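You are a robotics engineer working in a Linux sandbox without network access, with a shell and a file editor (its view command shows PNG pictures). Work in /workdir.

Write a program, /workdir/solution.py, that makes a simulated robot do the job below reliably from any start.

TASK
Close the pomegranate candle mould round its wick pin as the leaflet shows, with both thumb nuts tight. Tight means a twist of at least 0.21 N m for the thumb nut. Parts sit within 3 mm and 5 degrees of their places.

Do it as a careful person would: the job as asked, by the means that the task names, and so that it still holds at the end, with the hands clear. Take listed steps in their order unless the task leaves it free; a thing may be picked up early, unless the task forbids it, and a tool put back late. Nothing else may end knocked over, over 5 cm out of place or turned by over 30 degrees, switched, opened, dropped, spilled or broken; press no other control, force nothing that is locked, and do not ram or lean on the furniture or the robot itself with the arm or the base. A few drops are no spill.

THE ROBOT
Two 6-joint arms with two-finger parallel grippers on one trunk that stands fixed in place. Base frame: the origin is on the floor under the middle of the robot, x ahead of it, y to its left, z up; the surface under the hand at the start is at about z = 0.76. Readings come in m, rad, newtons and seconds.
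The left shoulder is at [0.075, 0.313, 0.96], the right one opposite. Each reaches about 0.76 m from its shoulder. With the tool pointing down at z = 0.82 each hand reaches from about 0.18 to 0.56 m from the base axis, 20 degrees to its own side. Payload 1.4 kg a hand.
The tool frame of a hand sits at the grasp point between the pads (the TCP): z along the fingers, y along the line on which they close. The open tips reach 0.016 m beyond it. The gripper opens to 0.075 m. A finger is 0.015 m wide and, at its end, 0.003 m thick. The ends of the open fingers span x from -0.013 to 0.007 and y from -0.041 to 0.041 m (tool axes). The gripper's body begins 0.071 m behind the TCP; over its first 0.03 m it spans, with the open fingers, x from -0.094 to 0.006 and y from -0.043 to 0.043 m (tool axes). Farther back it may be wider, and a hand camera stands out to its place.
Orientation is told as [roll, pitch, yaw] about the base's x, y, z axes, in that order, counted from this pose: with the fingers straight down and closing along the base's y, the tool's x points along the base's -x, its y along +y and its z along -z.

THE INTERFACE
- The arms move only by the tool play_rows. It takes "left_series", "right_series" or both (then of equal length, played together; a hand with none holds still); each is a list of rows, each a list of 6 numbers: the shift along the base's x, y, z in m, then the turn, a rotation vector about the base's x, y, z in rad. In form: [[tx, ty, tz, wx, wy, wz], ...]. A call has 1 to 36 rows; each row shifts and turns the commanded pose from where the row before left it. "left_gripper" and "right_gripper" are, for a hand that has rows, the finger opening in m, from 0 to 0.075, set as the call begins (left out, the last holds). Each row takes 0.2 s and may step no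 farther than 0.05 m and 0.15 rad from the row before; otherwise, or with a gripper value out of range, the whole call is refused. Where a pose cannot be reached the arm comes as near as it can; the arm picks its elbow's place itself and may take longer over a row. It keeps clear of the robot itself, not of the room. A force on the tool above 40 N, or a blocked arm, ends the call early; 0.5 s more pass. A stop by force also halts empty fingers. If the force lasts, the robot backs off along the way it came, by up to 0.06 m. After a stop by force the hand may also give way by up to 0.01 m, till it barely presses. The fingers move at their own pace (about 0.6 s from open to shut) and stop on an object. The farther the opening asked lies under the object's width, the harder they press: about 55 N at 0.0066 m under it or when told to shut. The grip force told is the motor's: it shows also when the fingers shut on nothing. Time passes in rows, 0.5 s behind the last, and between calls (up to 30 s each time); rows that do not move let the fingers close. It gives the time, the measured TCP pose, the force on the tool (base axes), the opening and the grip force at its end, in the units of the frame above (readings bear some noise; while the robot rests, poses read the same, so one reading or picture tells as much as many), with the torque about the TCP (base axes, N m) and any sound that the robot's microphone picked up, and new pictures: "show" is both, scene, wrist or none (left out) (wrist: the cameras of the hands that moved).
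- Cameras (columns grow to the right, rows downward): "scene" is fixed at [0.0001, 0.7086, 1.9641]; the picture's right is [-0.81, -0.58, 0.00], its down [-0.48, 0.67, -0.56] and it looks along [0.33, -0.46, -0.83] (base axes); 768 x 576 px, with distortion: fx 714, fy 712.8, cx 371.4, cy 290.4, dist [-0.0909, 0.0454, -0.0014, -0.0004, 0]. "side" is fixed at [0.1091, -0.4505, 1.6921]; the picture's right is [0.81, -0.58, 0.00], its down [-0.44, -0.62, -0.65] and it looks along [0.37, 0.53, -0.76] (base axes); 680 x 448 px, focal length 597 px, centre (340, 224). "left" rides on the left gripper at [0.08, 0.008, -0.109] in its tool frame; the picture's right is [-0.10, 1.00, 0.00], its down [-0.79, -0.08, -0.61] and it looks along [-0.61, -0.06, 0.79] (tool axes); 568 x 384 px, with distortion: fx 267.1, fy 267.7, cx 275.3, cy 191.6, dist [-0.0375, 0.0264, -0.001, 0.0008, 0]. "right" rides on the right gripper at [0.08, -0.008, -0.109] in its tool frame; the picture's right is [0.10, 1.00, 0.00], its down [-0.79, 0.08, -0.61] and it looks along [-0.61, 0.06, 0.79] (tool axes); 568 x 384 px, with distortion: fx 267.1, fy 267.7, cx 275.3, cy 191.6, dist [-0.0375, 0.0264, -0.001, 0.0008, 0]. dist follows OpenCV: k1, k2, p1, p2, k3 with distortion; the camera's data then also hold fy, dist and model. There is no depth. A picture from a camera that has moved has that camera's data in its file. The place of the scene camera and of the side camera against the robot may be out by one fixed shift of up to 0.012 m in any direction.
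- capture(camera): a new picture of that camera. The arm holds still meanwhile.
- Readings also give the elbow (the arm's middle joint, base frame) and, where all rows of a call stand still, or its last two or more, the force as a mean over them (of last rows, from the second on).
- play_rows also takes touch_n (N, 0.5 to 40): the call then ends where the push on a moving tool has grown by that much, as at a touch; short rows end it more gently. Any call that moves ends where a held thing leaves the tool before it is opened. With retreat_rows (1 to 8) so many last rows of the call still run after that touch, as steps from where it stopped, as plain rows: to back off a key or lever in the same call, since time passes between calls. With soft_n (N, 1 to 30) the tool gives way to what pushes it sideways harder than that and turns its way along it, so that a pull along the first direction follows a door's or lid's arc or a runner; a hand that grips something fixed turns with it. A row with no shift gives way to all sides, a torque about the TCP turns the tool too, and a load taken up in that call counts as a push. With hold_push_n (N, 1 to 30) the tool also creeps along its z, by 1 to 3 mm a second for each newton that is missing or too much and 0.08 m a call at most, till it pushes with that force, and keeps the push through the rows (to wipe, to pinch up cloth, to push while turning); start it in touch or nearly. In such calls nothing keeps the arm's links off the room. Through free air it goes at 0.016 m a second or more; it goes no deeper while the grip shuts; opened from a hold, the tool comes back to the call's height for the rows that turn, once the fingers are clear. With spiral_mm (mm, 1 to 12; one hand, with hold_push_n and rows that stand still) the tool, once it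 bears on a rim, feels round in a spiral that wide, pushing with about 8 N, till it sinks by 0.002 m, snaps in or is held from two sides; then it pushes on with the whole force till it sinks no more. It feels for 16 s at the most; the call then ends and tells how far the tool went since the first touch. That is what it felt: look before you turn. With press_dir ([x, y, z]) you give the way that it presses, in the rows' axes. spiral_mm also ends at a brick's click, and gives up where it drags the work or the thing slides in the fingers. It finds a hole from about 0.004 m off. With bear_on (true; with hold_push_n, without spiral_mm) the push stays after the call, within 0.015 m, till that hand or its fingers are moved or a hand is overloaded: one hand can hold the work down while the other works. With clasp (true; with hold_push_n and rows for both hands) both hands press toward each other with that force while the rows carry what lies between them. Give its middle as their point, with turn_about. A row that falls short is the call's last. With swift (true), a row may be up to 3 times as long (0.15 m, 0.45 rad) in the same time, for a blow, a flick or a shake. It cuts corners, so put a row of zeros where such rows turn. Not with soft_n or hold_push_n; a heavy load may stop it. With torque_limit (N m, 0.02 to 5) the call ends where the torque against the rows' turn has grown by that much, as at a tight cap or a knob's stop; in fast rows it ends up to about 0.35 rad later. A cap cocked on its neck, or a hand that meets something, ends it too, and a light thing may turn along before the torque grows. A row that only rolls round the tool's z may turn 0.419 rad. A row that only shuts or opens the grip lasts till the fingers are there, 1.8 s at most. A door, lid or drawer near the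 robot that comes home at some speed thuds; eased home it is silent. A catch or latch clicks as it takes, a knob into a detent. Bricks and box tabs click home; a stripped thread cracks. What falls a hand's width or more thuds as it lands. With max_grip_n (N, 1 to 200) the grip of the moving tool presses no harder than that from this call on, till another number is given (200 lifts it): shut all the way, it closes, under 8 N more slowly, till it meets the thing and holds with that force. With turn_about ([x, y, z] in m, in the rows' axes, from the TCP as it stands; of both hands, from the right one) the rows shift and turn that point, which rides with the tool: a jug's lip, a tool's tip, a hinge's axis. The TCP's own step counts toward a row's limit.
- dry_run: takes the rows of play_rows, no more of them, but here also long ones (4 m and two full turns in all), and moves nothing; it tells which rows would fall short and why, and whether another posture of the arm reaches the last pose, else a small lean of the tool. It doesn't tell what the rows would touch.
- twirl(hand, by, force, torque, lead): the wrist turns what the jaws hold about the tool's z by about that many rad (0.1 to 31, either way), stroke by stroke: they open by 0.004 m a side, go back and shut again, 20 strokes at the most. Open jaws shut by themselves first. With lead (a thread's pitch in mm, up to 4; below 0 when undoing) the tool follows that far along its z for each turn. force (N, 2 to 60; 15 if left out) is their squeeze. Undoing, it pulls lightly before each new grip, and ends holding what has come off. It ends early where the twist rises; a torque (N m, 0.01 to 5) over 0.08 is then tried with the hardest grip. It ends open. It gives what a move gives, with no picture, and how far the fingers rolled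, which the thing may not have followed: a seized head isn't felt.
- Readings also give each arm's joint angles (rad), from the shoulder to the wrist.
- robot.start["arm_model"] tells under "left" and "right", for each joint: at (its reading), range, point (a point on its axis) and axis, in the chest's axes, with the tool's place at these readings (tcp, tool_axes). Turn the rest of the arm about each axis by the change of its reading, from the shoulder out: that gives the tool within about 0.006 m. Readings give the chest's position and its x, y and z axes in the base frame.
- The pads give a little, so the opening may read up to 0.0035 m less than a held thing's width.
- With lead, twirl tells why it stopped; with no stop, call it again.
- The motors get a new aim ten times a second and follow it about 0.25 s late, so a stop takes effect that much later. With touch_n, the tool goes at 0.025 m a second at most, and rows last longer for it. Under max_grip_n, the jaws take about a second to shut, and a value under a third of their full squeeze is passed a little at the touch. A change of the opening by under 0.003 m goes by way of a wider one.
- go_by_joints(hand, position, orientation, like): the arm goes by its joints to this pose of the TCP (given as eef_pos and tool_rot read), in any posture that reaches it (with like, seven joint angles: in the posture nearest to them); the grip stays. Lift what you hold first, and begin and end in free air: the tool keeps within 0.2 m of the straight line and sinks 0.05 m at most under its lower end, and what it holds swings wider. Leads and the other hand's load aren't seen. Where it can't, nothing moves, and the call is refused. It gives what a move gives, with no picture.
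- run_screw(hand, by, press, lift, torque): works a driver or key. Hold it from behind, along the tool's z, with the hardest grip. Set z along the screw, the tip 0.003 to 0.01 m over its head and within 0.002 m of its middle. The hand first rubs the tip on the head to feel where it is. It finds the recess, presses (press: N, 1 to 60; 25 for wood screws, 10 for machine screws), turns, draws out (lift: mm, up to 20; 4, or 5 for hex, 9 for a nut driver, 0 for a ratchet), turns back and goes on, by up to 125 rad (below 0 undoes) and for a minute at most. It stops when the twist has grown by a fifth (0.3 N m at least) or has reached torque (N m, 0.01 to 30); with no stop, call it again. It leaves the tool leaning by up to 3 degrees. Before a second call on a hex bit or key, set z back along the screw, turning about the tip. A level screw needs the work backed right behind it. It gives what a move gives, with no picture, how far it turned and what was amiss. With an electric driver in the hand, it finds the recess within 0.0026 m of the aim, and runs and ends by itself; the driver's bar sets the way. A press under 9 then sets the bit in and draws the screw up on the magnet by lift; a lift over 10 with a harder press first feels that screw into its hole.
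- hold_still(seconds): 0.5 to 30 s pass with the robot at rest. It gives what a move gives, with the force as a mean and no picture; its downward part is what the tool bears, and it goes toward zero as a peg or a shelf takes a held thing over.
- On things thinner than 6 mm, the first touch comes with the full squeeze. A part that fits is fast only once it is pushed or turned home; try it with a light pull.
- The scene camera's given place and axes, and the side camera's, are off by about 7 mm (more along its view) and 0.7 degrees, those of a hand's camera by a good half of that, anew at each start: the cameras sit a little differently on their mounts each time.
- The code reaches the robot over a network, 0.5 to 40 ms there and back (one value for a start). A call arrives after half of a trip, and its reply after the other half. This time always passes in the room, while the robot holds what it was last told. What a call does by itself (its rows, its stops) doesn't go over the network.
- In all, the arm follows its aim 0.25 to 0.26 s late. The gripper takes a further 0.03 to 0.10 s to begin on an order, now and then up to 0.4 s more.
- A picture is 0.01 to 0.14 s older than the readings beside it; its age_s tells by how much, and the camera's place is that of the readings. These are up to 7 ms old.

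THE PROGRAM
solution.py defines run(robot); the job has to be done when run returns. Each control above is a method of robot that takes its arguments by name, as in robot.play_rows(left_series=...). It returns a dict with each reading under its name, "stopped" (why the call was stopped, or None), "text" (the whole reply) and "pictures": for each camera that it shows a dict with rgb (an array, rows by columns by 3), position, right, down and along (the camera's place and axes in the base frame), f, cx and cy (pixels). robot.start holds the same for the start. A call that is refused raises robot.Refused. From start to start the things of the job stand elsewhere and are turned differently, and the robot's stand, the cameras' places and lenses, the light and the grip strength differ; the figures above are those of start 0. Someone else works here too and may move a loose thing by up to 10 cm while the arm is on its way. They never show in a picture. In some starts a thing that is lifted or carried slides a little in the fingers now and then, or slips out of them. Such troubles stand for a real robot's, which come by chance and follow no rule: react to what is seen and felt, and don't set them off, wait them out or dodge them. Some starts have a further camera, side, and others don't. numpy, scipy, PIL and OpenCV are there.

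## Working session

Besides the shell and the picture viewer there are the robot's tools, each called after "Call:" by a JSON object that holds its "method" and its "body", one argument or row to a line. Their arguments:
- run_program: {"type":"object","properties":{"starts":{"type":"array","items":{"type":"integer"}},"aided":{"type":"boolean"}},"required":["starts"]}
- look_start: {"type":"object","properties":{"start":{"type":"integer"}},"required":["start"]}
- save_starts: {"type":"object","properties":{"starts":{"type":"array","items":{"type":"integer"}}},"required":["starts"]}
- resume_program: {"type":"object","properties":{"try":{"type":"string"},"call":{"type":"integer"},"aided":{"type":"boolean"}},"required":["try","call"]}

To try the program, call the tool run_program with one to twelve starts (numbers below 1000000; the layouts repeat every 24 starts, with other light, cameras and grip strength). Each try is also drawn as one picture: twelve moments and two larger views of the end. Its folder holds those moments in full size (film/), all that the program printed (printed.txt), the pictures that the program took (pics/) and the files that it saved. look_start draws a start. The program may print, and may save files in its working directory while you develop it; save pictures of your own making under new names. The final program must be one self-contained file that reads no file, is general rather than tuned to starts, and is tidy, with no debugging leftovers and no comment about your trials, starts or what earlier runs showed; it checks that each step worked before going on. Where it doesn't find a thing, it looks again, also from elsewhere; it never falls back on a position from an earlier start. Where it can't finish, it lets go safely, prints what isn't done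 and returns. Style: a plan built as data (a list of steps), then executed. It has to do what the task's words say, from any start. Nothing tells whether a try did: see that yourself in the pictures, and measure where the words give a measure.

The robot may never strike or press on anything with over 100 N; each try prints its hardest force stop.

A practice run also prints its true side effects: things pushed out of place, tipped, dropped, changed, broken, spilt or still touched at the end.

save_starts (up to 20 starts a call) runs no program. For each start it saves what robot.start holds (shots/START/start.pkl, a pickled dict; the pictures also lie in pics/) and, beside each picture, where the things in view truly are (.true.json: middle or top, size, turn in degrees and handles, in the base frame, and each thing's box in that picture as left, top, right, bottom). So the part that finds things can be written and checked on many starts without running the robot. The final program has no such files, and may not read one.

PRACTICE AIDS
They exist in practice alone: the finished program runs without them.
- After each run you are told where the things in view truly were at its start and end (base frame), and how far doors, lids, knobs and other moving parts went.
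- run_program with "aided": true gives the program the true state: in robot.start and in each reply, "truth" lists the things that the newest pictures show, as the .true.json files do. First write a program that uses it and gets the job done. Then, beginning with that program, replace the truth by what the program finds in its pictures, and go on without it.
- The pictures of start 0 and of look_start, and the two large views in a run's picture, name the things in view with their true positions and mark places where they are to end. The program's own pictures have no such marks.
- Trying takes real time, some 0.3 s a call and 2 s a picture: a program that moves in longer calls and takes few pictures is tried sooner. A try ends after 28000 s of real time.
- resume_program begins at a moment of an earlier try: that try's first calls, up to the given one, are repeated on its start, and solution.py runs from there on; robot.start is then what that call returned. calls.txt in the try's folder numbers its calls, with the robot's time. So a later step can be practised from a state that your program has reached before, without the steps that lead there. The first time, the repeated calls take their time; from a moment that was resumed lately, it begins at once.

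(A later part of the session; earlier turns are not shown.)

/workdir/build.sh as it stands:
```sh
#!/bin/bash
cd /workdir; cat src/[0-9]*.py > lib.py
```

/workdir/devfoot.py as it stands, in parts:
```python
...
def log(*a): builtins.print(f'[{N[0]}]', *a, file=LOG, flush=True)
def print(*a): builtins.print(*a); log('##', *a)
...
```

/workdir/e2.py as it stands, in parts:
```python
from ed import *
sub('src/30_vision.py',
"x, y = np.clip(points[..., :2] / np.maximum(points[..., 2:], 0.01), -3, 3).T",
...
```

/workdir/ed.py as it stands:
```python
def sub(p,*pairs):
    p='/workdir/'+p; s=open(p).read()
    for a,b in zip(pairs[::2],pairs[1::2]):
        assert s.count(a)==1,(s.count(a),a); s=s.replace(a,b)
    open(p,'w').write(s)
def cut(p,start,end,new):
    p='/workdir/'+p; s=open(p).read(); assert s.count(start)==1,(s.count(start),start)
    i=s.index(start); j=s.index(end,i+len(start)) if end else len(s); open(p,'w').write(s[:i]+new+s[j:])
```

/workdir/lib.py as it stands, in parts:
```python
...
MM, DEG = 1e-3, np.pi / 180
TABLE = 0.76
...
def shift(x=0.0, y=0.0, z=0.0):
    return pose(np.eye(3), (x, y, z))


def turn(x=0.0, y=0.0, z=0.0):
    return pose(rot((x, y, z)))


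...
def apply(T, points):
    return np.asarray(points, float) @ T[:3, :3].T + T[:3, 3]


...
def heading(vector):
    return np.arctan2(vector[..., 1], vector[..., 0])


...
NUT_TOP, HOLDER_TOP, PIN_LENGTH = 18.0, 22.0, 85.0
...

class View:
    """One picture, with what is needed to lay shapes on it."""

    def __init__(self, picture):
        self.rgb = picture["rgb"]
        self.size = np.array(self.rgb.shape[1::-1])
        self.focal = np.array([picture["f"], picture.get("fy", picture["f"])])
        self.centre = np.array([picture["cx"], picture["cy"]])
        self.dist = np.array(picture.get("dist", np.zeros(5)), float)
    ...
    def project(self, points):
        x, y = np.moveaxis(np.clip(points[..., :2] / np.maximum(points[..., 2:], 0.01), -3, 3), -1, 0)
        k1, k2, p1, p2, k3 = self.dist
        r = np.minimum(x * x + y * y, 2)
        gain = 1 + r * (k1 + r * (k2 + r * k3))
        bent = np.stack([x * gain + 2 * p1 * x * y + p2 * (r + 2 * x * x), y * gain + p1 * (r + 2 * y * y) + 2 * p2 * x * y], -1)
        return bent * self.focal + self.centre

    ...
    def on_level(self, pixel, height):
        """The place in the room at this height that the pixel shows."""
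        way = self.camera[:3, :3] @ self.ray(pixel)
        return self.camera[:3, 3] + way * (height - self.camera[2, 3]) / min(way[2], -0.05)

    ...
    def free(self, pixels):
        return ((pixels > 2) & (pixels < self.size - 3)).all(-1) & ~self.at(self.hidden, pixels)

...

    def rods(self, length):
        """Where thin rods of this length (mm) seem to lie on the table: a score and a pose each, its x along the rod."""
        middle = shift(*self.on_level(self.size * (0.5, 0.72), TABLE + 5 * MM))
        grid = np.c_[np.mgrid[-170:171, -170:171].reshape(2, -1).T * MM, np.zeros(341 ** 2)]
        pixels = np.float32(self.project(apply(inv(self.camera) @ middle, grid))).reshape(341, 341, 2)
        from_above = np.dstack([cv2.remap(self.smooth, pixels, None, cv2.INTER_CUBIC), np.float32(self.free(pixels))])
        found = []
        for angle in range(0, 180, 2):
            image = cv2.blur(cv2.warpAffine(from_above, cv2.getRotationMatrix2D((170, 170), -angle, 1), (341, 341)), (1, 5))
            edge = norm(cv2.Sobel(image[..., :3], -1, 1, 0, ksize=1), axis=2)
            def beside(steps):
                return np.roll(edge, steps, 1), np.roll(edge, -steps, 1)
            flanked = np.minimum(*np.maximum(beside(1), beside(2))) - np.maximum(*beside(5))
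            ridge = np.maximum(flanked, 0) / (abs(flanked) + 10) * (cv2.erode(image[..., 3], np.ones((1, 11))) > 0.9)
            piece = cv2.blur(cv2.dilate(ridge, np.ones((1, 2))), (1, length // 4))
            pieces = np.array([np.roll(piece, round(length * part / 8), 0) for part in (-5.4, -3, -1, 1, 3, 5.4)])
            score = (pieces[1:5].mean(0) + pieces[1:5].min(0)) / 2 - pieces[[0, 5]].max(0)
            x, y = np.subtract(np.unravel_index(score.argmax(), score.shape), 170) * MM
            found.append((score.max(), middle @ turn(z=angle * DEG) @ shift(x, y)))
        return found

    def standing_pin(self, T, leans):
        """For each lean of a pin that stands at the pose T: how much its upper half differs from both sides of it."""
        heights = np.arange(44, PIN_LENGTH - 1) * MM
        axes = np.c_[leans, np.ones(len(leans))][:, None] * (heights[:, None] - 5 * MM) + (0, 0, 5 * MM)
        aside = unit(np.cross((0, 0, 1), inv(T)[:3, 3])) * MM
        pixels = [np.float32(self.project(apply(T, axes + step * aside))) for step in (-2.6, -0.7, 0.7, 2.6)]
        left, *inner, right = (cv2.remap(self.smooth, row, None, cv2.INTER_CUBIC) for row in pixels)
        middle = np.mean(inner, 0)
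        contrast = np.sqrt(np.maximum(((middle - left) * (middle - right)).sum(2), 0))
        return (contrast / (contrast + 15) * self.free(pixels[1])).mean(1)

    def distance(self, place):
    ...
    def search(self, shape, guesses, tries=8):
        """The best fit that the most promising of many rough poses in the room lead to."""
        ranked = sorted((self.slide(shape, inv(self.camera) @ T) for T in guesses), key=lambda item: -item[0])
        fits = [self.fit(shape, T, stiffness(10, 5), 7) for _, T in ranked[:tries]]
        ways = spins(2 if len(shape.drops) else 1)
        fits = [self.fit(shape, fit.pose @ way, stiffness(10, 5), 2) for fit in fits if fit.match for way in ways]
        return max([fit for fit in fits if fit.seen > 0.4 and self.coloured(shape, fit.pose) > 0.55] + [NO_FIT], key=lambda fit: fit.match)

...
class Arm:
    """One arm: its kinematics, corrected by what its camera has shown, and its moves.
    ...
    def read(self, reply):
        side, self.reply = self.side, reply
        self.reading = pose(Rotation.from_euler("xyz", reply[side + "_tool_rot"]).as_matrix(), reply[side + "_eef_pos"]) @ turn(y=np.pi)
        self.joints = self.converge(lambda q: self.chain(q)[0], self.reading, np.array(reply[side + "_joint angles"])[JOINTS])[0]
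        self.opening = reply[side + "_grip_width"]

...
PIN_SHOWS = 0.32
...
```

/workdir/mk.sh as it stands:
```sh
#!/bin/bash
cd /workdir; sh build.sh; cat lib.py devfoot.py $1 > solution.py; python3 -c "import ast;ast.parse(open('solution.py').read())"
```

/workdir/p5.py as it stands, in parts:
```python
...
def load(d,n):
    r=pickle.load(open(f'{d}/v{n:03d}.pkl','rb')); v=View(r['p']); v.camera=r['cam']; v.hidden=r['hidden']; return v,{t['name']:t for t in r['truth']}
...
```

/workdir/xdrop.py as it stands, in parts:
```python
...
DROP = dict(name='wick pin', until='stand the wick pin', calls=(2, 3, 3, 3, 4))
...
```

```bash
cd /workdir
for s in 28 4; do awk '/STEP put the lower/{f=1} /STEP stand/{f=0} f' runs/029_start$s/log.txt | head -48 | cut -c1-190; echo; done
```

```text
[69] == STEP put the lower half over the studs 122s
[69]  grasp lower mould half left lean30 [-20.   0.  30.] (-0.32, 0.07500000000000001) 0.7s
[73]  look l [643.8 210.9 863.2]
[73]     lower mou m0.82 s0.72 [-0.6 -0.5  1.   0.6  0.2 -0.1] sur0.8 err[ 13.2 -13.2  -1.9] tilt 0.2/0
[74]   line z835.1 T lag[-1.5  0.1 -1.5 -0.   0.5  0.1] F[-2.   0.1  0.9] Tz-0.01 w74.9 e45
[76]  look l [642.  209.4 835.1]
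[76]     lower mou m0.76 s0.86 [ 0.8 -0.4  0.2 -0.  -0.2  0.1] sur1.5 err[ 14.2 -12.3  -1.7] tilt 0.3/0
[77]   line z816.7 T lag[ 0.7 -0.4 -0.  -0.1  0.4  0. ] F[-0.2 -0.1  1.5] Tz0.05 w74.9 e46
[79]  look l [645.1 209.7 816.7]
[79]     lower mou m0.76 s0.93 [ 0.5 -0.2 -0.2 -0.1  0.1  0.1] sur1.5 err[ 14.5 -12.   -1.6] tilt 0.4/0
[80]   line z800.9 T lag[-2.  -0.1 -2.8 -0.1 -0.1 -0.2] F[ 2.4 -0.4  0.7] Tz0.00 w74.9 e51
[82]   line z799.4 T lag[ 3.  -1.   2.7 -0.2 -0.5 -0.3] F[-4.1  0.4  1.1] Tz0.02 w74.9 e49
[83]   grip w63.2
[84]   line z815.8  lag[-2.2  1.  -5.9  0.1  0.7 -0.1] F[-0.1 -0.1 -3. ] Tz-0.03 w60.3 e47
[90]  look l [637.3 212.2 901.6]
[90]     held m0.11 [0. 0. 0. 0. 0. 0.] w60.3 err[ 26.3 -11.5   7.7] tilt 1.6/5
[90] ##    put aside lower mould half
[92]   line z842.4  lag[ 42.   -2.7  26.4   1.  -13.   -0.4] F[10.5  1.4  9.9] Tz-0.50 w57.7 e115
[99]  look r [ 301.4 -139.8  922.4]
[99]     rec pink [337.8 -71.7] low0:0.86 upp0:0.44 0.6s
[102]  look r [331.2 -77.2 890.5]
[102]     rec pink [336.8 -77.8] low0:0.86 upp0:0.57 0.6s
[102]     lower mou m0.86 s0.99 [ -0.    0.   -0.    5.7 -10.1   0.5] sur3.8 err[ 7.2 -5.8  0.6] tilt 11.2/12
[102]  grasp lower mould half left lean25 [ 0.  0. 30.] (0, 0.07500000000000001) 1.1s
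[106]  look l [337.8 -75.  870.3]
[106]     lower mou m0.85 s0.96 [-3.7  0.1  1.3  0.4  0.6 -0.3] sur1.4 err[ 5.9 -8.9  1.3] tilt 11.0/12
[107]   line z843.7 T lag[ 1.1  0.4 -0.3  0.1 -0.1  0. ] F[ 2.  -2.1 -0.2] Tz-0.05 w75.2 e62
[110]  look l [334.7 -78.5 842.9]
[110]     lower mou m0.83 s0.99 [-1.   0.7  0.7 -0.1 -0.  -0.1] sur3.0 err[ 5.6 -9.7  1.6] tilt 10.9/12
[111]   line z825.7 T lag[ 0.3 -0.3  1.3 -0.1 -0.1 -0.1] F[ 1.4 -1.2  1.2] Tz0.01 w75.2 e65
[113]  look l [334.2 -80.  825.5]
[113]     lower mou m0.83 s1.00 [-1.1  1.5 -0.2 -0.  -0.  -0.2] sur4.0 err[  5.2 -10.4   1.5] tilt 10.9/12
[114]   line z811.3 T lag[ 0.1 -0.4  0.  -0.1 -0.1 -0.1] F[-0.7  1.2  0.2] Tz0.02 w75.2 e66
[116]   line z804.3 T lag[-0.6  0.3 -0.  -0.  -0.1 -0.1] F[-2.   2.3  0.7] Tz-0.01 w75.2 e67
[117]   grip w58.1
[118]   line z823.2  lag[-0.2  0.9 -6.1  0.1  0.3 -0. ] F[ 0.9 -0.5 -4.2] Tz0.03 w58.1 e65
[121]  look l [333.6 -80.3 912.1]
[121]     held m0.80 [ 0.1  0.1 -0.1 -0.2  0.1  0. ] w58.1 err[ 4.1 -8.5  3.6] tilt 11.0/12
[124]  look l [399.6  50.8 899.8]
[124]     held m0.81 [ 0.2  0.2 -0.2 -0.3  0.2  0.1] w58.1 err[  8.3 -10.1   1.1] tilt 1.1/2
[124]     MISS clamp pla m0.13 s0.58 sur5.7
[130]  look l [531.4  14.6 890.6]
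[130]     held m0.81 [0. 0. 0. 0. 0. 0.] w58.1 err[ 18.7 -16.7   6. ] tilt 8.5/8
[130]     MISS clamp pla m0.11 s0.73 sur7.1
[130] ## To put the lower half over the studs: the mould isn't where it was.
[135]  look r [421.6 -23.2 890.4]
[135]     spot_plate False
[138]  look r [400.6  83.5 889.4]

[65] == STEP put the lower half over the studs 101s
[65]  grasp lower mould half left lean30 [-20.   0.  30.] (-0.32, 0.07500000000000001) 0.7s
[69]  look l [637.9 211.5 862. ]
[69]     lower mou m0.83 s0.69 [ 1.6  0.4  1.2  1.  -0.1  0.2] sur1.1 err[ 9.2 -9.7 -1.4] tilt 0.6/0
[70]   line z837.8 T lag[ 0.7 -0.3  0.8 -0.  -0.3  0.1] F[-2.7  0.3  0.7] Tz0.01 w75.2 e45
[72]  look l [640.6 212.5 837.3]
[72]     lower mou m0.82 s0.72 [ 0.  -1.  -0.5 -0.1  0.2 -0.2] sur2.2 err[10.5 -8.7 -1.8] tilt 0.4/0
[73]   line z815.7 T lag[ 0.3 -0.  -1.   0.2  0.4 -0. ] F[2.6 0.8 0.2] Tz0.00 w75.2 e46
[75]  look l [641.3 213.9 815.4]
[75]     lower mou m0.79 s0.88 [ 0.3 -0.5 -0.1 -0.1 -0.  -0. ] sur1.3 err[11.1 -8.  -1.8] tilt 0.3/0
[76]   line z804.7 T lag[ 0.5 -0.3  1.1  0.1  0.1 -0.2] F[-0.2  1.   0.7] Tz-0.01 w75.2 e48
[78]   line z795.1 T lag[-0.5  0.  -1.5  0.1 -0.  -0.2] F[-3.   0.8  1.2] Tz0.04 w75.2 e50
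[79]   grip w64.2
[80]   line z813.4  lag[-4.6  0.9 -8.2 -0.   0.9 -0.4] F[ 3.9 -1.  -2.5] Tz0.00 w61.5 e48
[85]  look l [636.1 215.3 894.6]
[85]     held m0.26 [0. 0. 0. 0. 0. 0.] w61.4 err[25.4 -6.6  7.1] tilt 1.8/3
[85] ##    put aside lower mould half
[87]   line z814.6  lag[ 3.1 -1.6  1.1 -0.7 -1.1 -0.4] F[ 0.2 -1.7  1.5] Tz-0.02 w60.1 e116
[88]   line z811.2  lag[ 4.6 -2.8  2.7 -1.1 -1.7 -0.6] F[ 0.9 -1.   2.9] Tz-0.08 w60.0 e116
[89]   line z807.5  lag[ 6.1 -4.   4.  -1.2 -2.2 -0.8] F[0.6 0.2 3.6] Tz-0.05 w60.0 e116
[90]   line z803.9  lag[ 7.5 -4.9  5.4 -1.4 -2.6 -0.9] F[ 2.  -1.2  2.2] Tz-0.13 w59.8 e117
[91]   line z800.3  lag[ 9.3 -5.5  6.8 -1.5 -3.1 -1. ] F[ 2.3 -0.3  3.4] Tz-0.13 w59.8 e117
[98]  look r [ 272.5 -142.7  922.2]
[98]     rec pink [285.5 -71.1] low0:0.86 upp0:0.57 0.7s
[101]  look r [279.  -76.9 891.5]
[101]     rec pink [284.2 -69.2] low0:0.86 upp0:0.56 0.7s
[101]     lower mou m0.86 s1.00 [-0.  -0.  -0.  -0.1 -0.4 -0. ] sur0.1 err[ 5.5 -0.7  1.3] tilt 0.4/0
[101]  grasp lower mould half left lean20 [ 0.  0. 30.] (0, 0.07500000000000001) 0.8s
[105]  look l [283.6 -62.7 855.6]
[105]     MISS lower mou m0.11 s0.84 sur1.3
[105] ## To put the lower half over the studs: the lower mould half isn't where it was.
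[110]  look l [290.9  -8.  918.5]
[110]     rec pink [281.3   4. ] low0:0.86 upp0:0.50 0.6s
[113]  look l [276.    9.9 889.7]
[113]     rec pink [283.8  15.6] low0:0.86 upp0:0.55 0.6s
[113]     lower mou m0.86 s1.00 [ 0.   0.  -0.  -0.4  0.5  0. ] sur0.2 err[ 8.  -5.3  1.8] tilt 0.6/0
[113]  grasp lower mould half left lean5 [ 0.  0. 30.] (0, 0.07500000000000001) 0.8s
[116]  look l [283.2   4.7 856.5]
[116]     lower mou m0.85 s1.00 [-0.5  1.9 -0.4  0.   0.1 -0.3] sur0.9 err[ 6.3 -5.8  1.5] tilt 0.7/0
[117]   line z831.2 T lag[ 0.9  0.5 -0.3  0.2 -0.  -0.1] F[-1.3  3.2  0.9] Tz0.01 w75.0 e82
[119]  look l [283.    4.8 831.2]
[119]     lower mou m0.85 s1.00 [ 0.   0.5 -0.  -0.2 -0.1 -0.2] sur1.4 err[ 6.1 -5.7  1.5] tilt 0.7/0
[120]   line z811.7 T lag[ 0.7 -0.2  0.2  0.   0.  -0.1] F[0.1 0.5 0.6] Tz0.02 w75.0 e84
[123]  look l [282.8   4.1 811. ]
[123]     lower mou m0.81 s1.00 [-0.6  0.1 -0.1  0.2  0.2  0. ] sur1.1 err[ 6.  -5.9  1.5] tilt 0.7/0
[124]   line z799.1 T lag[ 0.1 -0.1  0.6  0.2 -0.1 -0.1] F[0.  0.2 0.9] Tz-0.01 w75.0 e84
[126]   line z790.1 T lag[-0.2  0.7 -1.4  0.1 -0.1 -0. ] F[ 0.7 -1.8 -1. ] Tz0.02 w75.0 e85
[127]   grip w58.0
```

```bash
cd /workdir; for s in 1 8 2; do echo == $s; awk '/DROP/{f=1} f' runs/029_start$s/log.txt | head -46 | cut -c1-170; echo; done
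```

```text
== 1
[128]    DROP call 3 row 5 of 13
[130]    TEXT heard: thud
[132] ## To stand the wick pin in the lower half: the wick pin slipped out of the fingers.
[135]  look l [546.6 268.2 893.8]
[135]     pin holde m0.82 s1.00 [ 1.4  1.5 -0.7  1.2  0.5  0.2] sur1.7 err[-34.   99.2  44.2] tilt 1.2/90
[138]  look l [545.6 270.  893.1]
[138]     pin holde m0.81 s1.00 [-0.1  0.1  0.1  0.1  0.2  0.1] sur0.2 err[-33.9  99.2  44.2] tilt 1.2/90
[141]  look l [546.5 271.8 894.7]
[141]     pin holde m0.84 s1.00 [ 0.  -0.8 -1.  -0.7  0.1 -0. ] sur0.7 err[-34.   99.1  44.1] tilt 1.2/90
[144]  look l [548.6 273.9 894.7]
[144]     pin holde m0.80 s1.00 [ 0.6 -1.2 -1.4 -0.7  0.6  0.1] sur1.3 err[-33.7  99.1  44. ] tilt 1.0/90
[144]  stands False   [135. 115.] scores 0.10 0.05 0.12 0.04
[147]  look l [500.9 174.8 894.6]
[147] ## To stand the wick pin in the lower half: the left hand can't reach there.
[147] ## To stand the wick pin in the lower half: no grasp brings the wick pin to its place.
[151]  look r [ 640.7 -154.7  894.5]
[152] ## To stand the wick pin in the lower half: the left hand can't reach there.
[152] ## To stand the wick pin in the lower half: no grasp brings the wick pin to its place.
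[152] ## To stand the wick pin in the lower half: the left hand can't reach there.
[152] == STEP take the hands away 241s
[152] ## Not done: stand the wick pin in the lower half.
[152] ## 19:11:28 calls 152 pics 42 real 241s (moves 167, pics 30)

== 8
[123]    DROP call 3 row 9 of 19
[125]    TEXT heard: thud
[127] ## To stand the wick pin in the lower half: the wick pin slipped out of the fingers.
[130]  look l [447.9 -61.7 892.8]
[130]     clamp pla m0.59 s0.70 [ 0.4  1.1  1.8  0.7 -0.2 -1.2] sur2.9 err[ 8.4 -2.8 -0.5] tilt 0.0/0
[130]     lower mou m0.79 s0.97 [ 0.7 -0.5 -0.6  0.3 -0.1  0.1] sur1.8 err[ 8.2 -2.4 -0.4] tilt 0.1/0
[133]  look l [456.5 -51.9 891.3]
[133]     clamp pla m0.69 s0.77 [-2.   1.   1.  -0.5  0.4  0.5] sur3.7 err[ 8.5 -3.2 -0.5] tilt 0.0/0
[133]     lower mou m0.79 s0.96 [ 0.5  0.6 -0.3  0.1 -0.6 -0.2] sur1.4 err[ 8.5 -2.8 -0.3] tilt 0.2/0
[136]  look l [460.8 -48.  894.1]
[136]     clamp pla m0.75 s0.70 [-0.1 -0.3 -2.  -0.2  0.1  0.1] sur2.4 err[ 8.5 -3.2 -0.5] tilt 0.0/0
[136]     lower mou m0.78 s0.87 [-0.9  0.4  1.   0.  -0.4 -0.2] sur2.3 err[ 8.7 -2.8 -0.3] tilt 0.3/0
[139]  look l [469.  -33.2 890.9]
[139]     clamp pla m0.68 s0.72 [ 1.5 -1.1 -0.2  0.3 -0.2  0.8] sur2.7 err[ 8.4 -3.1 -0.5] tilt 0.0/0
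[139]     lower mou m0.79 s0.91 [-0.1  0.9  0.2  0.5 -0.4  0. ] sur2.0 err[ 8.6 -2.6 -0.4] tilt 0.5/0
[139]  stands False   [57. 58.] scores 0.03 0.04 0.30 0.03
[142]  look l [457.7  18.9 893.6]
[142] ## To stand the wick pin in the lower half: the left hand can't reach there.
[142] ## To stand the wick pin in the lower half: no grasp brings the wick pin to its place.
[142] ## To stand the wick pin in the lower half: the left hand can't reach there.
[142] ## To stand the wick pin in the lower half: the left hand can't reach there.
[142] ## To stand the wick pin in the lower half: the left hand can't reach there.
[142] == STEP take the hands away 222s
[143] ## Not done: stand the wick pin in the lower half.
[143] ## 19:10:40 calls 143 pics 39 real 225s (moves 164, pics 29)

== 2
[143]    DROP call 4 row 3 of 8
[147] ## To stand the wick pin in the lower half: the wick pin slipped out of the fingers.
[150]  look l [478.5  35.3 895.9]
[150]     clamp pla m0.64 s0.73 [ 0.3  0.1 -0.7 -0.5 -0.3 -0.2] sur1.7 err[ 4.5 -1.9 -0.5] tilt 0.0/0
[150]     lower mou m0.80 s0.97 [-0.1  0.4  0.1  0.6  0.2 -0.2] sur1.5 err[ 4.6 -2.1 -0.1] tilt 0.3/0
[153]  look l [476.6  40.  892.9]
[153]     clamp pla m0.60 s0.77 [-1.1  2.   0.7  0.8 -0.3 -0.5] sur3.0 err[ 4.5 -2.1 -0.5] tilt 0.0/0
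[153]     lower mou m0.79 s0.97 [ 0.1 -0.  -0.3  0.1 -0.3  0.2] sur1.3 err[ 4.7 -2.2 -0.1] tilt 0.3/0
[156]  look l [478.2  40.2 895.5]
[156]     clamp pla m0.67 s0.72 [-0.1 -1.2 -1.7 -0.3  0.1  0.2] sur2.5 err[ 4.4 -1.9 -0.5] tilt 0.0/0
[156]     lower mou m0.78 s0.82 [-0.  -0.1  0.2 -0.1 -0.4 -0.1] sur0.9 err[ 4.6 -2.  -0.1] tilt 0.3/0
[159]  look l [480.3  40.4 894.9]
[159]     clamp pla m0.73 s0.71 [ 1.9 -0.9 -3.5  0.6 -0.6  0.3] sur4.3 err[ 4.  -1.2 -0.5] tilt 0.0/0
[159]     lower mou m0.74 s0.83 [ 0.3 -0.2  0.5 -0.3 -0.5  0.2] sur1.6 err[ 4.2 -1.4  0.1] tilt 0.3/0
[159]  stands True [ 4.7 -1.6] err[ 4.7 -1.5  0.2] tilt 4.9/5 [ 3. -1.] scores 0.68 0.75 0.79 0.67
[162]  look l [475.7  38.5 892.8]
[162]     clamp pla m0.63 s0.75 [-0.3 -0.   0.7 -0.5 -0.3 -0.1] sur2.0 err[ 4.1 -1.2 -0.5] tilt 0.0/0
[162]     lower mou m0.81 s0.97 [-0.3  0.3  0.1  0.5  0.4 -0. ] sur1.5 err[ 4.3 -1.3  0.1] tilt 0.4/0
[165]  look l [475.6  40.5 892.4]
[165]     clamp pla m0.59 s0.77 [-1.   1.5  0.6  0.7 -0.1 -0.4] sur2.4 err[ 4.1 -1.3 -0.5] tilt 0.0/0
[165]     lower mou m0.80 s0.97 [ 0.1 -0.1 -0.4 -0.  -0.1  0.2] sur1.2 err[ 4.3 -1.4  0.1] tilt 0.4/0
[168]  look l [478.6  41.5 894.9]
[168]     clamp pla m0.68 s0.74 [-0.1 -0.9 -1.4 -0.3  0.2  0.1] sur2.1 err[ 4.2 -1.2 -0.5] tilt 0.0/0
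[168]     lower mou m0.79 s0.82 [-0.1 -0.   0.1 -0.2 -0.2 -0. ] sur0.7 err[ 4.3 -1.4  0.1] tilt 0.4/0
[171]  look l [479.8  41.7 894.3]
[171]     clamp pla m0.74 s0.71 [ 2.1 -0.8 -3.4  0.4 -0.5  0.2] sur4.0 err[ 3.9 -0.8 -0.5] tilt 0.0/0
[171]     lower mou m0.73 s0.84 [ 0.1 -0.1  0.7 -0.4 -0.5  0.3] sur1.8 err[ 4.1 -1.   0.2] tilt 0.4/0
[171]  stands True [ 4.5 -1.7] err[ 4.6 -1.3  0.5] tilt 4.8/5 [ 3. -1.] scores 0.69 0.75 0.79 0.65
[175]  look r [480.5  31.4 905. ]
[175]     clamp pla m0.63 s0.68 [-0.5  0.6 -3.1 -0.9 -0.   0.1] sur2.7 err[ 6.  -0.2 -2.8] tilt 0.0/0
[175]     lower mou m0.83 s0.74 [ 1.8 -0.6  2.7  0.3  0.2 -0.2] sur3.3 err[ 5.8 -1.1 -0.9] tilt 0.4/0
[176]   line z884.3 T lag[ 0.3 -0.   0.5  0.   0.1  0.2] F[1.3 0.2 0.6] Tz-0.04 w16.4 e61
[178]  look r [484.   32.  884.2]
[178]     clamp pla m0.64 s0.69 [ 0.4  0.2 -0.4 -0.1 -0.4  0.2] sur1.8 err[ 5.6 -1.1 -1.8] tilt 0.0/0
[178]     lower mou m0.82 s0.86 [ 1.1 -0.3  1.   0.3  0.4 -0.1] sur2.8 err[ 5.6 -1.9 -0.7] tilt 0.4/0
[179]   line z867.0 T lag[-0.1  0.6  0.9  0.   0.2  0.1] F[ 0.1 -0.6  1.2] Tz0.03 w16.4 e64
[181]   line z859.5 T lag[0.7 0.8 0.4 0.  0.2 0.1] F[0.7 0.3 0.6] Tz-0.02 w16.4 e65
[183]   line z855.3 T lag[-0.5 -1.1 -3.8 -0.   0.   0.1] F[ 3.   2.6 -1.1] Tz0.00 w16.4 e71
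[184]   line z858.9  lag[-0.2  0.  -0.2  0.3 -0.4 -0.3] F[-3.2 -2.1  0.7] Tz-0.01 w16.4 e69
[188]  look r [484.6  22.5 891.6]
[188]     clamp pla m0.62 s0.72 [-1.4  0.6  0.9  0.8  0.1 -0.2] sur2.8 err[ 4.4 -1.9 -1.3] tilt 0.0/0
[188]     lower mou m0.80 s0.86 [-0.6 -0.2 -0.5 -0.4  1.   0.1] sur2.7 err[ 4.8 -2.  -0.6] tilt 0.4/0
[191]  look r [474.5  32.1 889. ]
[191]     clamp pla m0.61 s0.74 [-2.  -1.3  0.1 -0.3 -0.1  0.5] sur2.8 err[ 4.2 -0.9 -1.2] tilt 0.0/0
[191]     lower mou m0.77 s0.90 [-0.2  0.1  0.1  0.5  0.4 -0. ] sur1.4 err[ 4.3 -1.1 -0.3] tilt 0.4/0
[194]  look r [472.9  38.  892.3]
```

```bash
cd /workdir; for s in 7 13 14 4 28; do echo == $s; awk '/DROP/{f=1} f' runs/029_start$s/log.txt | grep -E "DROP|stands|grasp|##|wick pin|confirm|grip" | head -14 | cut -c1-150; done; python3 - <<'E'
import pickle,cv2,numpy as np
from lib import *
import glob
ims=[]
for f in ('029_start1/v147','029_start8/v142'):
    r=pickle.load(open('runs/'+f+'.pkl','rb')); ims.append(cv2.resize(r['p']['rgb'][::-1,::-1,::-1],None,fx=1.4,fy=1.4,interpolation=cv2.INTER_CUBIC))
    v=View(r['p']); v.camera=r['cam']; v.hidden=r['hidden']
    R=sorted(v.rods(85),key=lambda i:-i[0])
    print([t for t in r['truth'] if t['name']=='wick pin'])
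    for s,T in R[:4]: print('%.2f'%s,T[:3,3],heading(T[:3,0])/DEG)
cv2.imwrite('v/a.png',np.hstack(ims))
E
```

```text
== 7
[138]    DROP call 2 row 4 of 10
[142] ## To stand the wick pin in the lower half: the wick pin slipped out of the fingers.
[154]  stands False   [189. 236.] scores 0.04 0.67 0.02 0.05
[163]     wick pin m0.57 s0.45 [ 23.9 -31.6 -30.3   1.    3.7  -0.1] sur1.2 err[  69.  -114.7  -13.1] tilt 92.8/90
[166]     wick pin m0.56 s0.38 [ 26.3 -25.1 -20.    2.1   1.9   0.1] sur0.9 err[  70.  -114.8  -14.2] tilt 92.9/90
[166]  confirm wick pin True (array([704.3,  59.8, 758. ]), 'tilt92.9')
[166]  grasp wick pin left lean95 [-11.9  10.   13.6] (0, 0.012) 1.0s
[169]     wick pin m0.70 s1.00 [-17.7  22.6 -18.6  -1.3  -2.7   0. ] sur4.2 err[  57.1 -116.    -5.3] tilt 93.0/90
[172]     wick pin m0.75 s0.76 [ -5.9   4.6 -32.5  -0.8  -2.4  -0.1] sur1.4 err[  56.8 -116.9   -4.7] tilt 91.4/90
[175]     wick pin m0.71 s0.55 [ -8.4   7.5 -30.3  -0.1  -0.3  -0.2] sur2.5 err[  57.9 -116.2   -6.9] tilt 91.1/90
[179]   grip w0.0
[179] ## To stand the wick pin in the lower half: the fingers missed the wick pin.
[184] ## To stand the wick pin in the lower half: the left hand can't reach there.
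[184] ## To stand the wick pin in the lower half: no grasp brings the wick pin to its place.
== 13
[157]    DROP call 2 row 7 of 11
[161] ## To stand the wick pin in the lower half: the wick pin slipped out of the fingers.
[173]  stands True [2.  1.9] err[ 5.  -8.8 -1.3] tilt 2.8/3 [135. 208.] scores 0.38 0.54 0.77 0.85
[173]  grasp wick pin left lean25 [ 0.  0. 55.] (0, 0.02) 1.9s
[176]     wick pin m0.63 s1.00 [ 2.2 -0.   0.5  0.1  1.8 -0. ] sur1.3 err[  7.4 -10.4  -1.3] tilt 5.8/3
[179]     wick pin m0.61 s1.00 [-1.1 -0.3 -0.5  0.2  0.5 -0. ] sur1.5 err[  7.3 -10.7  -1.7] tilt 5.7/3
[182]     wick pin m0.68 s1.00 [-0.6 -0.1 -1.2  0.2 -1.   0. ] sur4.1 err[  7.6 -10.8  -2.6] tilt 5.5/3
[186]   grip w1.6
[218]  stands True [-0.1  2.6] err[ 0.8 -9.   0.5] tilt 2.6/2 [0. 2.] scores 0.58 0.63 0.71 0.86
[219] ## The mould is closed and both thumb nuts are tight.
[219] ## 19:12:10 calls 219 pics 59 real 315s (moves 232, pics 40)
== 14
[149]    DROP call 4 row 4 of 8
[153] ## To stand the wick pin in the lower half: the wick pin slipped out of the fingers.
[165]  stands True [ 1.9 -4.3] err[2.  3.5 0.4] tilt 4.7/5 [ 1. -3.] scores 0.71 0.82 0.84 0.82
[177]  stands True [ 1.8 -4. ] err[2.  3.5 0.5] tilt 4.4/5 [ 1. -3.] scores 0.74 0.82 0.86 0.82
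[203]  stands True [0.1 0.1] err[2.1 3.5 0.7] tilt 0.2/1 [0. 0.] scores 0.44 0.52 0.74 0.82
[204] ## The mould is closed and both thumb nuts are tight.
[204] ## 19:12:22 calls 204 pics 55 real 294s (moves 213, pics 39)
== 4
[168]    DROP call 2 row 2 of 10
[172] ## To stand the wick pin in the lower half: the wick pin slipped out of the fingers.
[186]  stands True [-0.7  2.8] err[12.9 -0.4 -1.8] tilt 2.8/3 [120. 232.] scores 0.38 0.52 0.77 0.84
[186]  grasp wick pin left lean20 [ 0.  0. 55.] (0, 0.02) 1.7s
[189]     wick pin m0.67 s1.00 [-0.3  0.3  0.2 -0.6 -0.  -0. ] sur0.5 err[12.4 -2.2 -1.9] tilt 3.0/3
[192]     wick pin m0.72 s1.00 [-0.3 -0.9  1.5 -0.3  0.3 -0. ] sur2.5 err[12.7 -2.2 -1.4] tilt 2.8/3
[195]     wick pin m0.78 s1.00 [ 0.   0.3  0.9 -0.2  0.1  0. ] sur0.9 err[12.7 -2.  -1.4] tilt 2.7/3
[199]   grip w1.7
[232]  stands True [-3.1 -0.8] err[13.1 -3.7  0.1] tilt 3.2/3 [-2. -1.] scores 0.68 0.74 0.80 0.69
[233] ## The mould is closed and both thumb nuts are tight.
[233] ## 19:12:36 calls 233 pics 56 real 341s (moves 259, pics 40)
== 28
[186]    DROP call 4 row 5 of 8
[190] ## To stand the wick pin in the lower half: the wick pin slipped out of the fingers.
[204]  stands True [0.  2.6] err[ 8.2 -7.9  0.8] tilt 2.6/2 [0. 1.] scores 0.32 0.74 0.80 0.91
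[216]  stands True [0.2 2.2] err[ 8.2 -7.8  1.2] tilt 2.2/2 [0. 1.] scores 0.32 0.76 0.81 0.90
[217] ## The mould is closed and both thumb nuts are tight.
[217] ## 19:13:15 calls 217 pics 55 real 350s (moves 267, pics 40)
[{'name': 'wick pin', 'centre': [0.582, 0.172, 0.77], 'size': [0.003, 0.003, 0.085], 'yaw': -99.0, 'tilt': 90, 'foot_top_z': [0.769, 0.772]}]
0.50 [ 0.69167006 -0.06950525  0.765     ] 100.0
0.49 [ 0.69067832 -0.06961727  0.765     ] 98.0
0.47 [ 0.69161638 -0.07060527  0.765     ] 96.0
0.36 [ 0.69239572 -0.07281509  0.765     ] 94.0
[{'name': 'wick pin', 'centre': [0.512, 0.005, 0.761], 'size': [0.003, 0.003, 0.085], 'yaw': -119.0, 'tilt': 90, 'foot_top_z': [0.759, 0.764]}]
0.50 [ 0.8340039  -0.11579771  0.765     ] 160.0
0.49 [ 0.83452342 -0.11592122  0.765     ] 162.0
0.42 [ 0.84018684 -0.10899644  0.765     ] 164.0
0.37 [ 0.7935643  -0.08706429  0.765     ] 152.0
```

View /workdir/v/a.png

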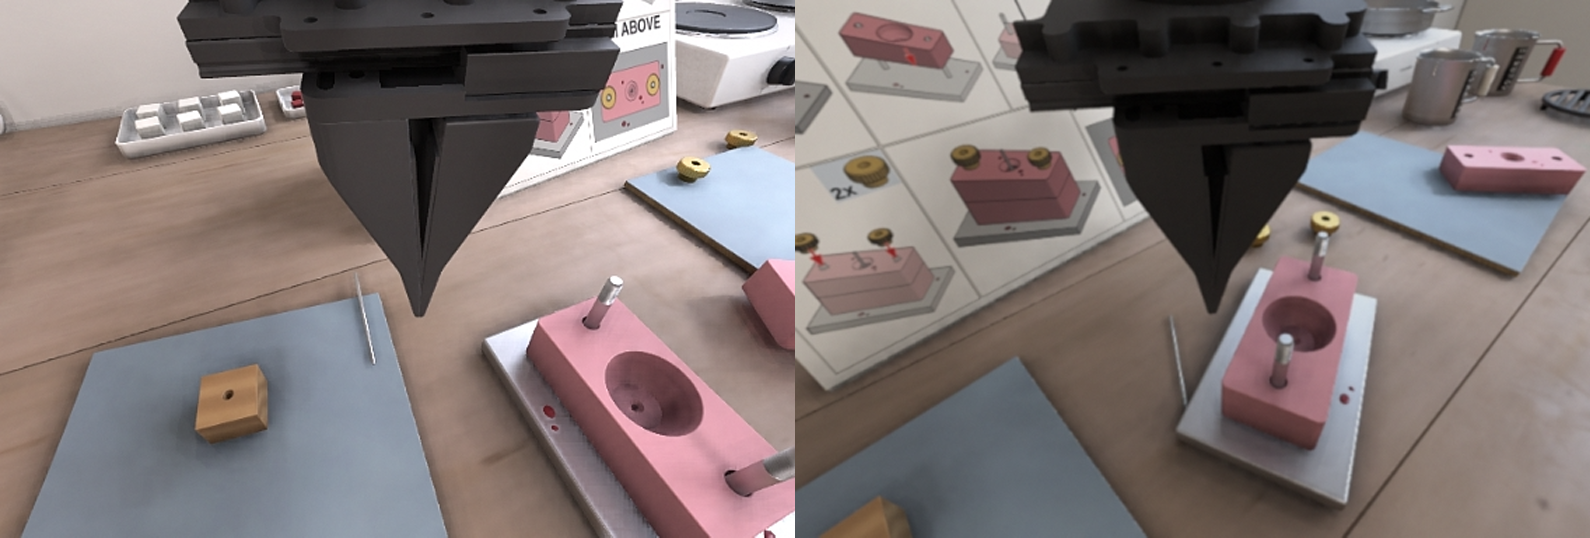

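```bash
cd /workdir; cat > /tmp/e.py <<'E'
from ed import *
cut('src/30_vision.py','    def rods(self, length):','    def standing_pin(','''    def lying_pins(self, place):
        """Where round the place thin rods of the pin's length seem to lie: a score and a pose each, the best first."""
        reach, length = 150, int(PIN_LENGTH)
        size, middle = 2 * reach + 1, shift(*place[:2], TABLE + 7 * MM)
        grid = np.c_[np.mgrid[:size, :size].reshape(2, -1).T - reach, np.zeros(size ** 2)] * MM
        pixels = np.float32(self.project(apply(inv(self.camera) @ middle, grid))).reshape(size, size, 2)
        from_above = np.dstack([cv2.remap(self.smooth, pixels, None, cv2.INTER_CUBIC), np.float32(self.free(pixels))])
        found = []
        for angle in np.arange(0, 180, 1.5):
            image = cv2.blur(cv2.warpAffine(from_above, cv2.getRotationMatrix2D((reach, reach), -angle, 1), (size, size)), (1, 5))
            shown, image = cv2.erode(image[..., 3], np.ones((1, 9))) > 0.9, image[..., :3]
            ridge = cv2.dilate(ridge_between(np.roll(image, 3, 1), image, np.roll(image, -3, 1)), np.ones((1, 2)))
            inside, outside = (cv2.blur(np.where(shown, ridge, np.float32(unseen)), (1, length // 4)) for unseen in (0, 0.7))
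            body = np.array([np.roll(inside, round(length * part / 8), 0) for part in (-3, -1, 1, 3)])
            ends = np.array([np.roll(outside, round(length * part / 8), 0) for part in (-5.4, 5.4)])
            score = (body.mean(0) + body.min(0)) / 2 - (ends.mean(0) + ends.max(0)) / 2
            x, y = np.subtract(np.unravel_index(score.argmax(), score.shape), reach) * MM
            found.append((score.max(), middle @ turn(z=angle * DEG) @ shift(x, y) @ turn(y=np.pi / 2) @ shift(z=-length / 2 * MM)))
        return sorted(found, key=lambda item: -item[0])

''')
sub('src/30_vision.py','''        middle = np.mean(inner, 0)
        contrast = np.sqrt(np.maximum(((middle - left) * (middle - right)).sum(2), 0))
        return (contrast / (contrast + 15) * self.free(pixels[1])).mean(1)
''','''        return (ridge_between(left, np.mean(inner, 0), right) * self.free(pixels[1])).mean(1)
''','''class View:''','''def ridge_between(left, middle, right):
    """From 0 to 1: how clearly the middle colours differ from those to both sides in the same way."""
    contrast = np.sqrt(np.maximum(((middle - left) * (middle - right)).sum(-1), 0))
    return contrast / (contrast + 15)


class View:''')
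E
PYTHONPATH=. python3 /tmp/e.py; sh build.sh; cat > p6.py <<'E'
import pickle,glob,sys,time,re
from lib import *
np.set_printoptions(precision=0,suppress=True,linewidth=200)
for d in sys.argv[1:]:
  L=open(f'runs/{d}/log.txt').read(); n0=int(re.search(r'\[(\d+)\]    DROP',L)[1]); pin=None
  for f in sorted(glob.glob(f'runs/{d}/v*.pkl')):
    if int(f[-7:-4])<n0: continue
    r=pickle.load(open(f,'rb')); v=View(r['p']); v.camera=r['cam']; v.hidden=r['hidden']
    t=[t for t in r['truth'] if t['name']=='wick pin']; pin=t[0] if t else pin
    place=v.on_level(v.size*(.5,.28),TABLE); t0=time.time(); R=v.lying_pins(place); t0=time.time()-t0
    mid=lambda T:apply(T,(0,0,.0425))
    good=[(s,T) for s,T in R if pin and norm(mid(T)[:2]-pin['centre'][:2])<.03]; bad=[(s,T) for s,T in R if not pin or norm(mid(T)[:2]-pin['centre'][:2])>.03]
    print(f[5:],'inview' if t else '      ','true %.2f'%good[0][0] if good else 'true  -  ',(mid(good[0][1])-pin['centre'])/MM if good else '','false %.2f'%bad[0][0],mid(bad[0][1])/MM,'%.1fs'%t0)
E
python3 p6.py 029_start1 029_start7 029_start8
```

```text
029_start1/v128.pkl inview true 0.13 [  19.   -3. -151.] false 0.61 [638. 338. 767.] 0.7s
029_start1/v135.pkl inview true  -    false 0.56 [640. 256. 767.] 0.7s
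029_start1/v138.pkl inview true 0.47 [18.  8. -3.] false 0.67 [638. 192. 767.] 0.7s
029_start1/v141.pkl inview true 0.67 [ 4.  6. -3.] false 0.63 [636. 363. 767.] 0.7s
029_start1/v144.pkl inview true 0.77 [ 9.  7. -3.] false 0.68 [473. 103. 767.] 0.7s
029_start1/v147.pkl inview true 0.71 [ 7.  6. -3.] false 0.59 [535.  65. 767.] 0.7s
029_start1/v151.pkl inview true  -    false 0.70 [ 738. -116.  767.] 0.7s
029_start7/v145.pkl inview true 0.73 [ 8. -7. -3.] false 0.56 [477. 356. 767.] 0.7s
029_start7/v148.pkl inview true 0.64 [ 4. -8. -3.] false 0.62 [687. 107. 767.] 0.7s
029_start7/v151.pkl inview true 0.55 [-19.  -3.  -3.] false 0.64 [635.  64. 767.] 0.7s
029_start7/v154.pkl inview true 0.61 [ 8. -9. -3.] false 0.57 [687.  52. 767.] 0.7s
029_start7/v157.pkl inview true 0.36 [-13.  -9.  -3.] false 0.54 [596. 311. 767.] 0.7s
029_start7/v160.pkl inview true 0.13 [-27.  -2.  -3.] false 0.66 [565. 313. 767.] 0.7s
029_start7/v163.pkl inview true  -    false 0.61 [906. -50. 767.] 0.7s
029_start7/v166.pkl inview true  -    false 0.79 [1001.  133.  767.] 0.7s
029_start7/v169.pkl inview true  -    false 0.79 [637.  77. 767.] 0.7s
029_start7/v172.pkl inview true  -    false 0.80 [601. 101. 767.] 0.7s
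029_start7/v175.pkl inview true  -    false 0.80 [596. 100. 767.] 0.7s
029_start7/v184.pkl inview true  -    false 0.62 [818.  30. 767.] 0.7s
029_start8/v123.pkl inview true  -    false 0.51 [651. 164. 767.] 0.7s
029_start8/v130.pkl inview true 0.38 [-8. 25.  6.] false 0.56 [578. -89. 767.] 0.8s
029_start8/v133.pkl inview true 0.55 [11. -5.  6.] false 0.38 [557.  88. 767.] 0.8s
029_start8/v136.pkl inview true  -    false 0.57 [530. -76. 767.] 0.8s
029_start8/v139.pkl inview true  -    false 0.66 [ 379. -208.  767.] 0.7s
029_start8/v142.pkl inview true 0.72 [ 4. -4.  6.] false 0.72 [373. -75. 767.] 0.7s
```

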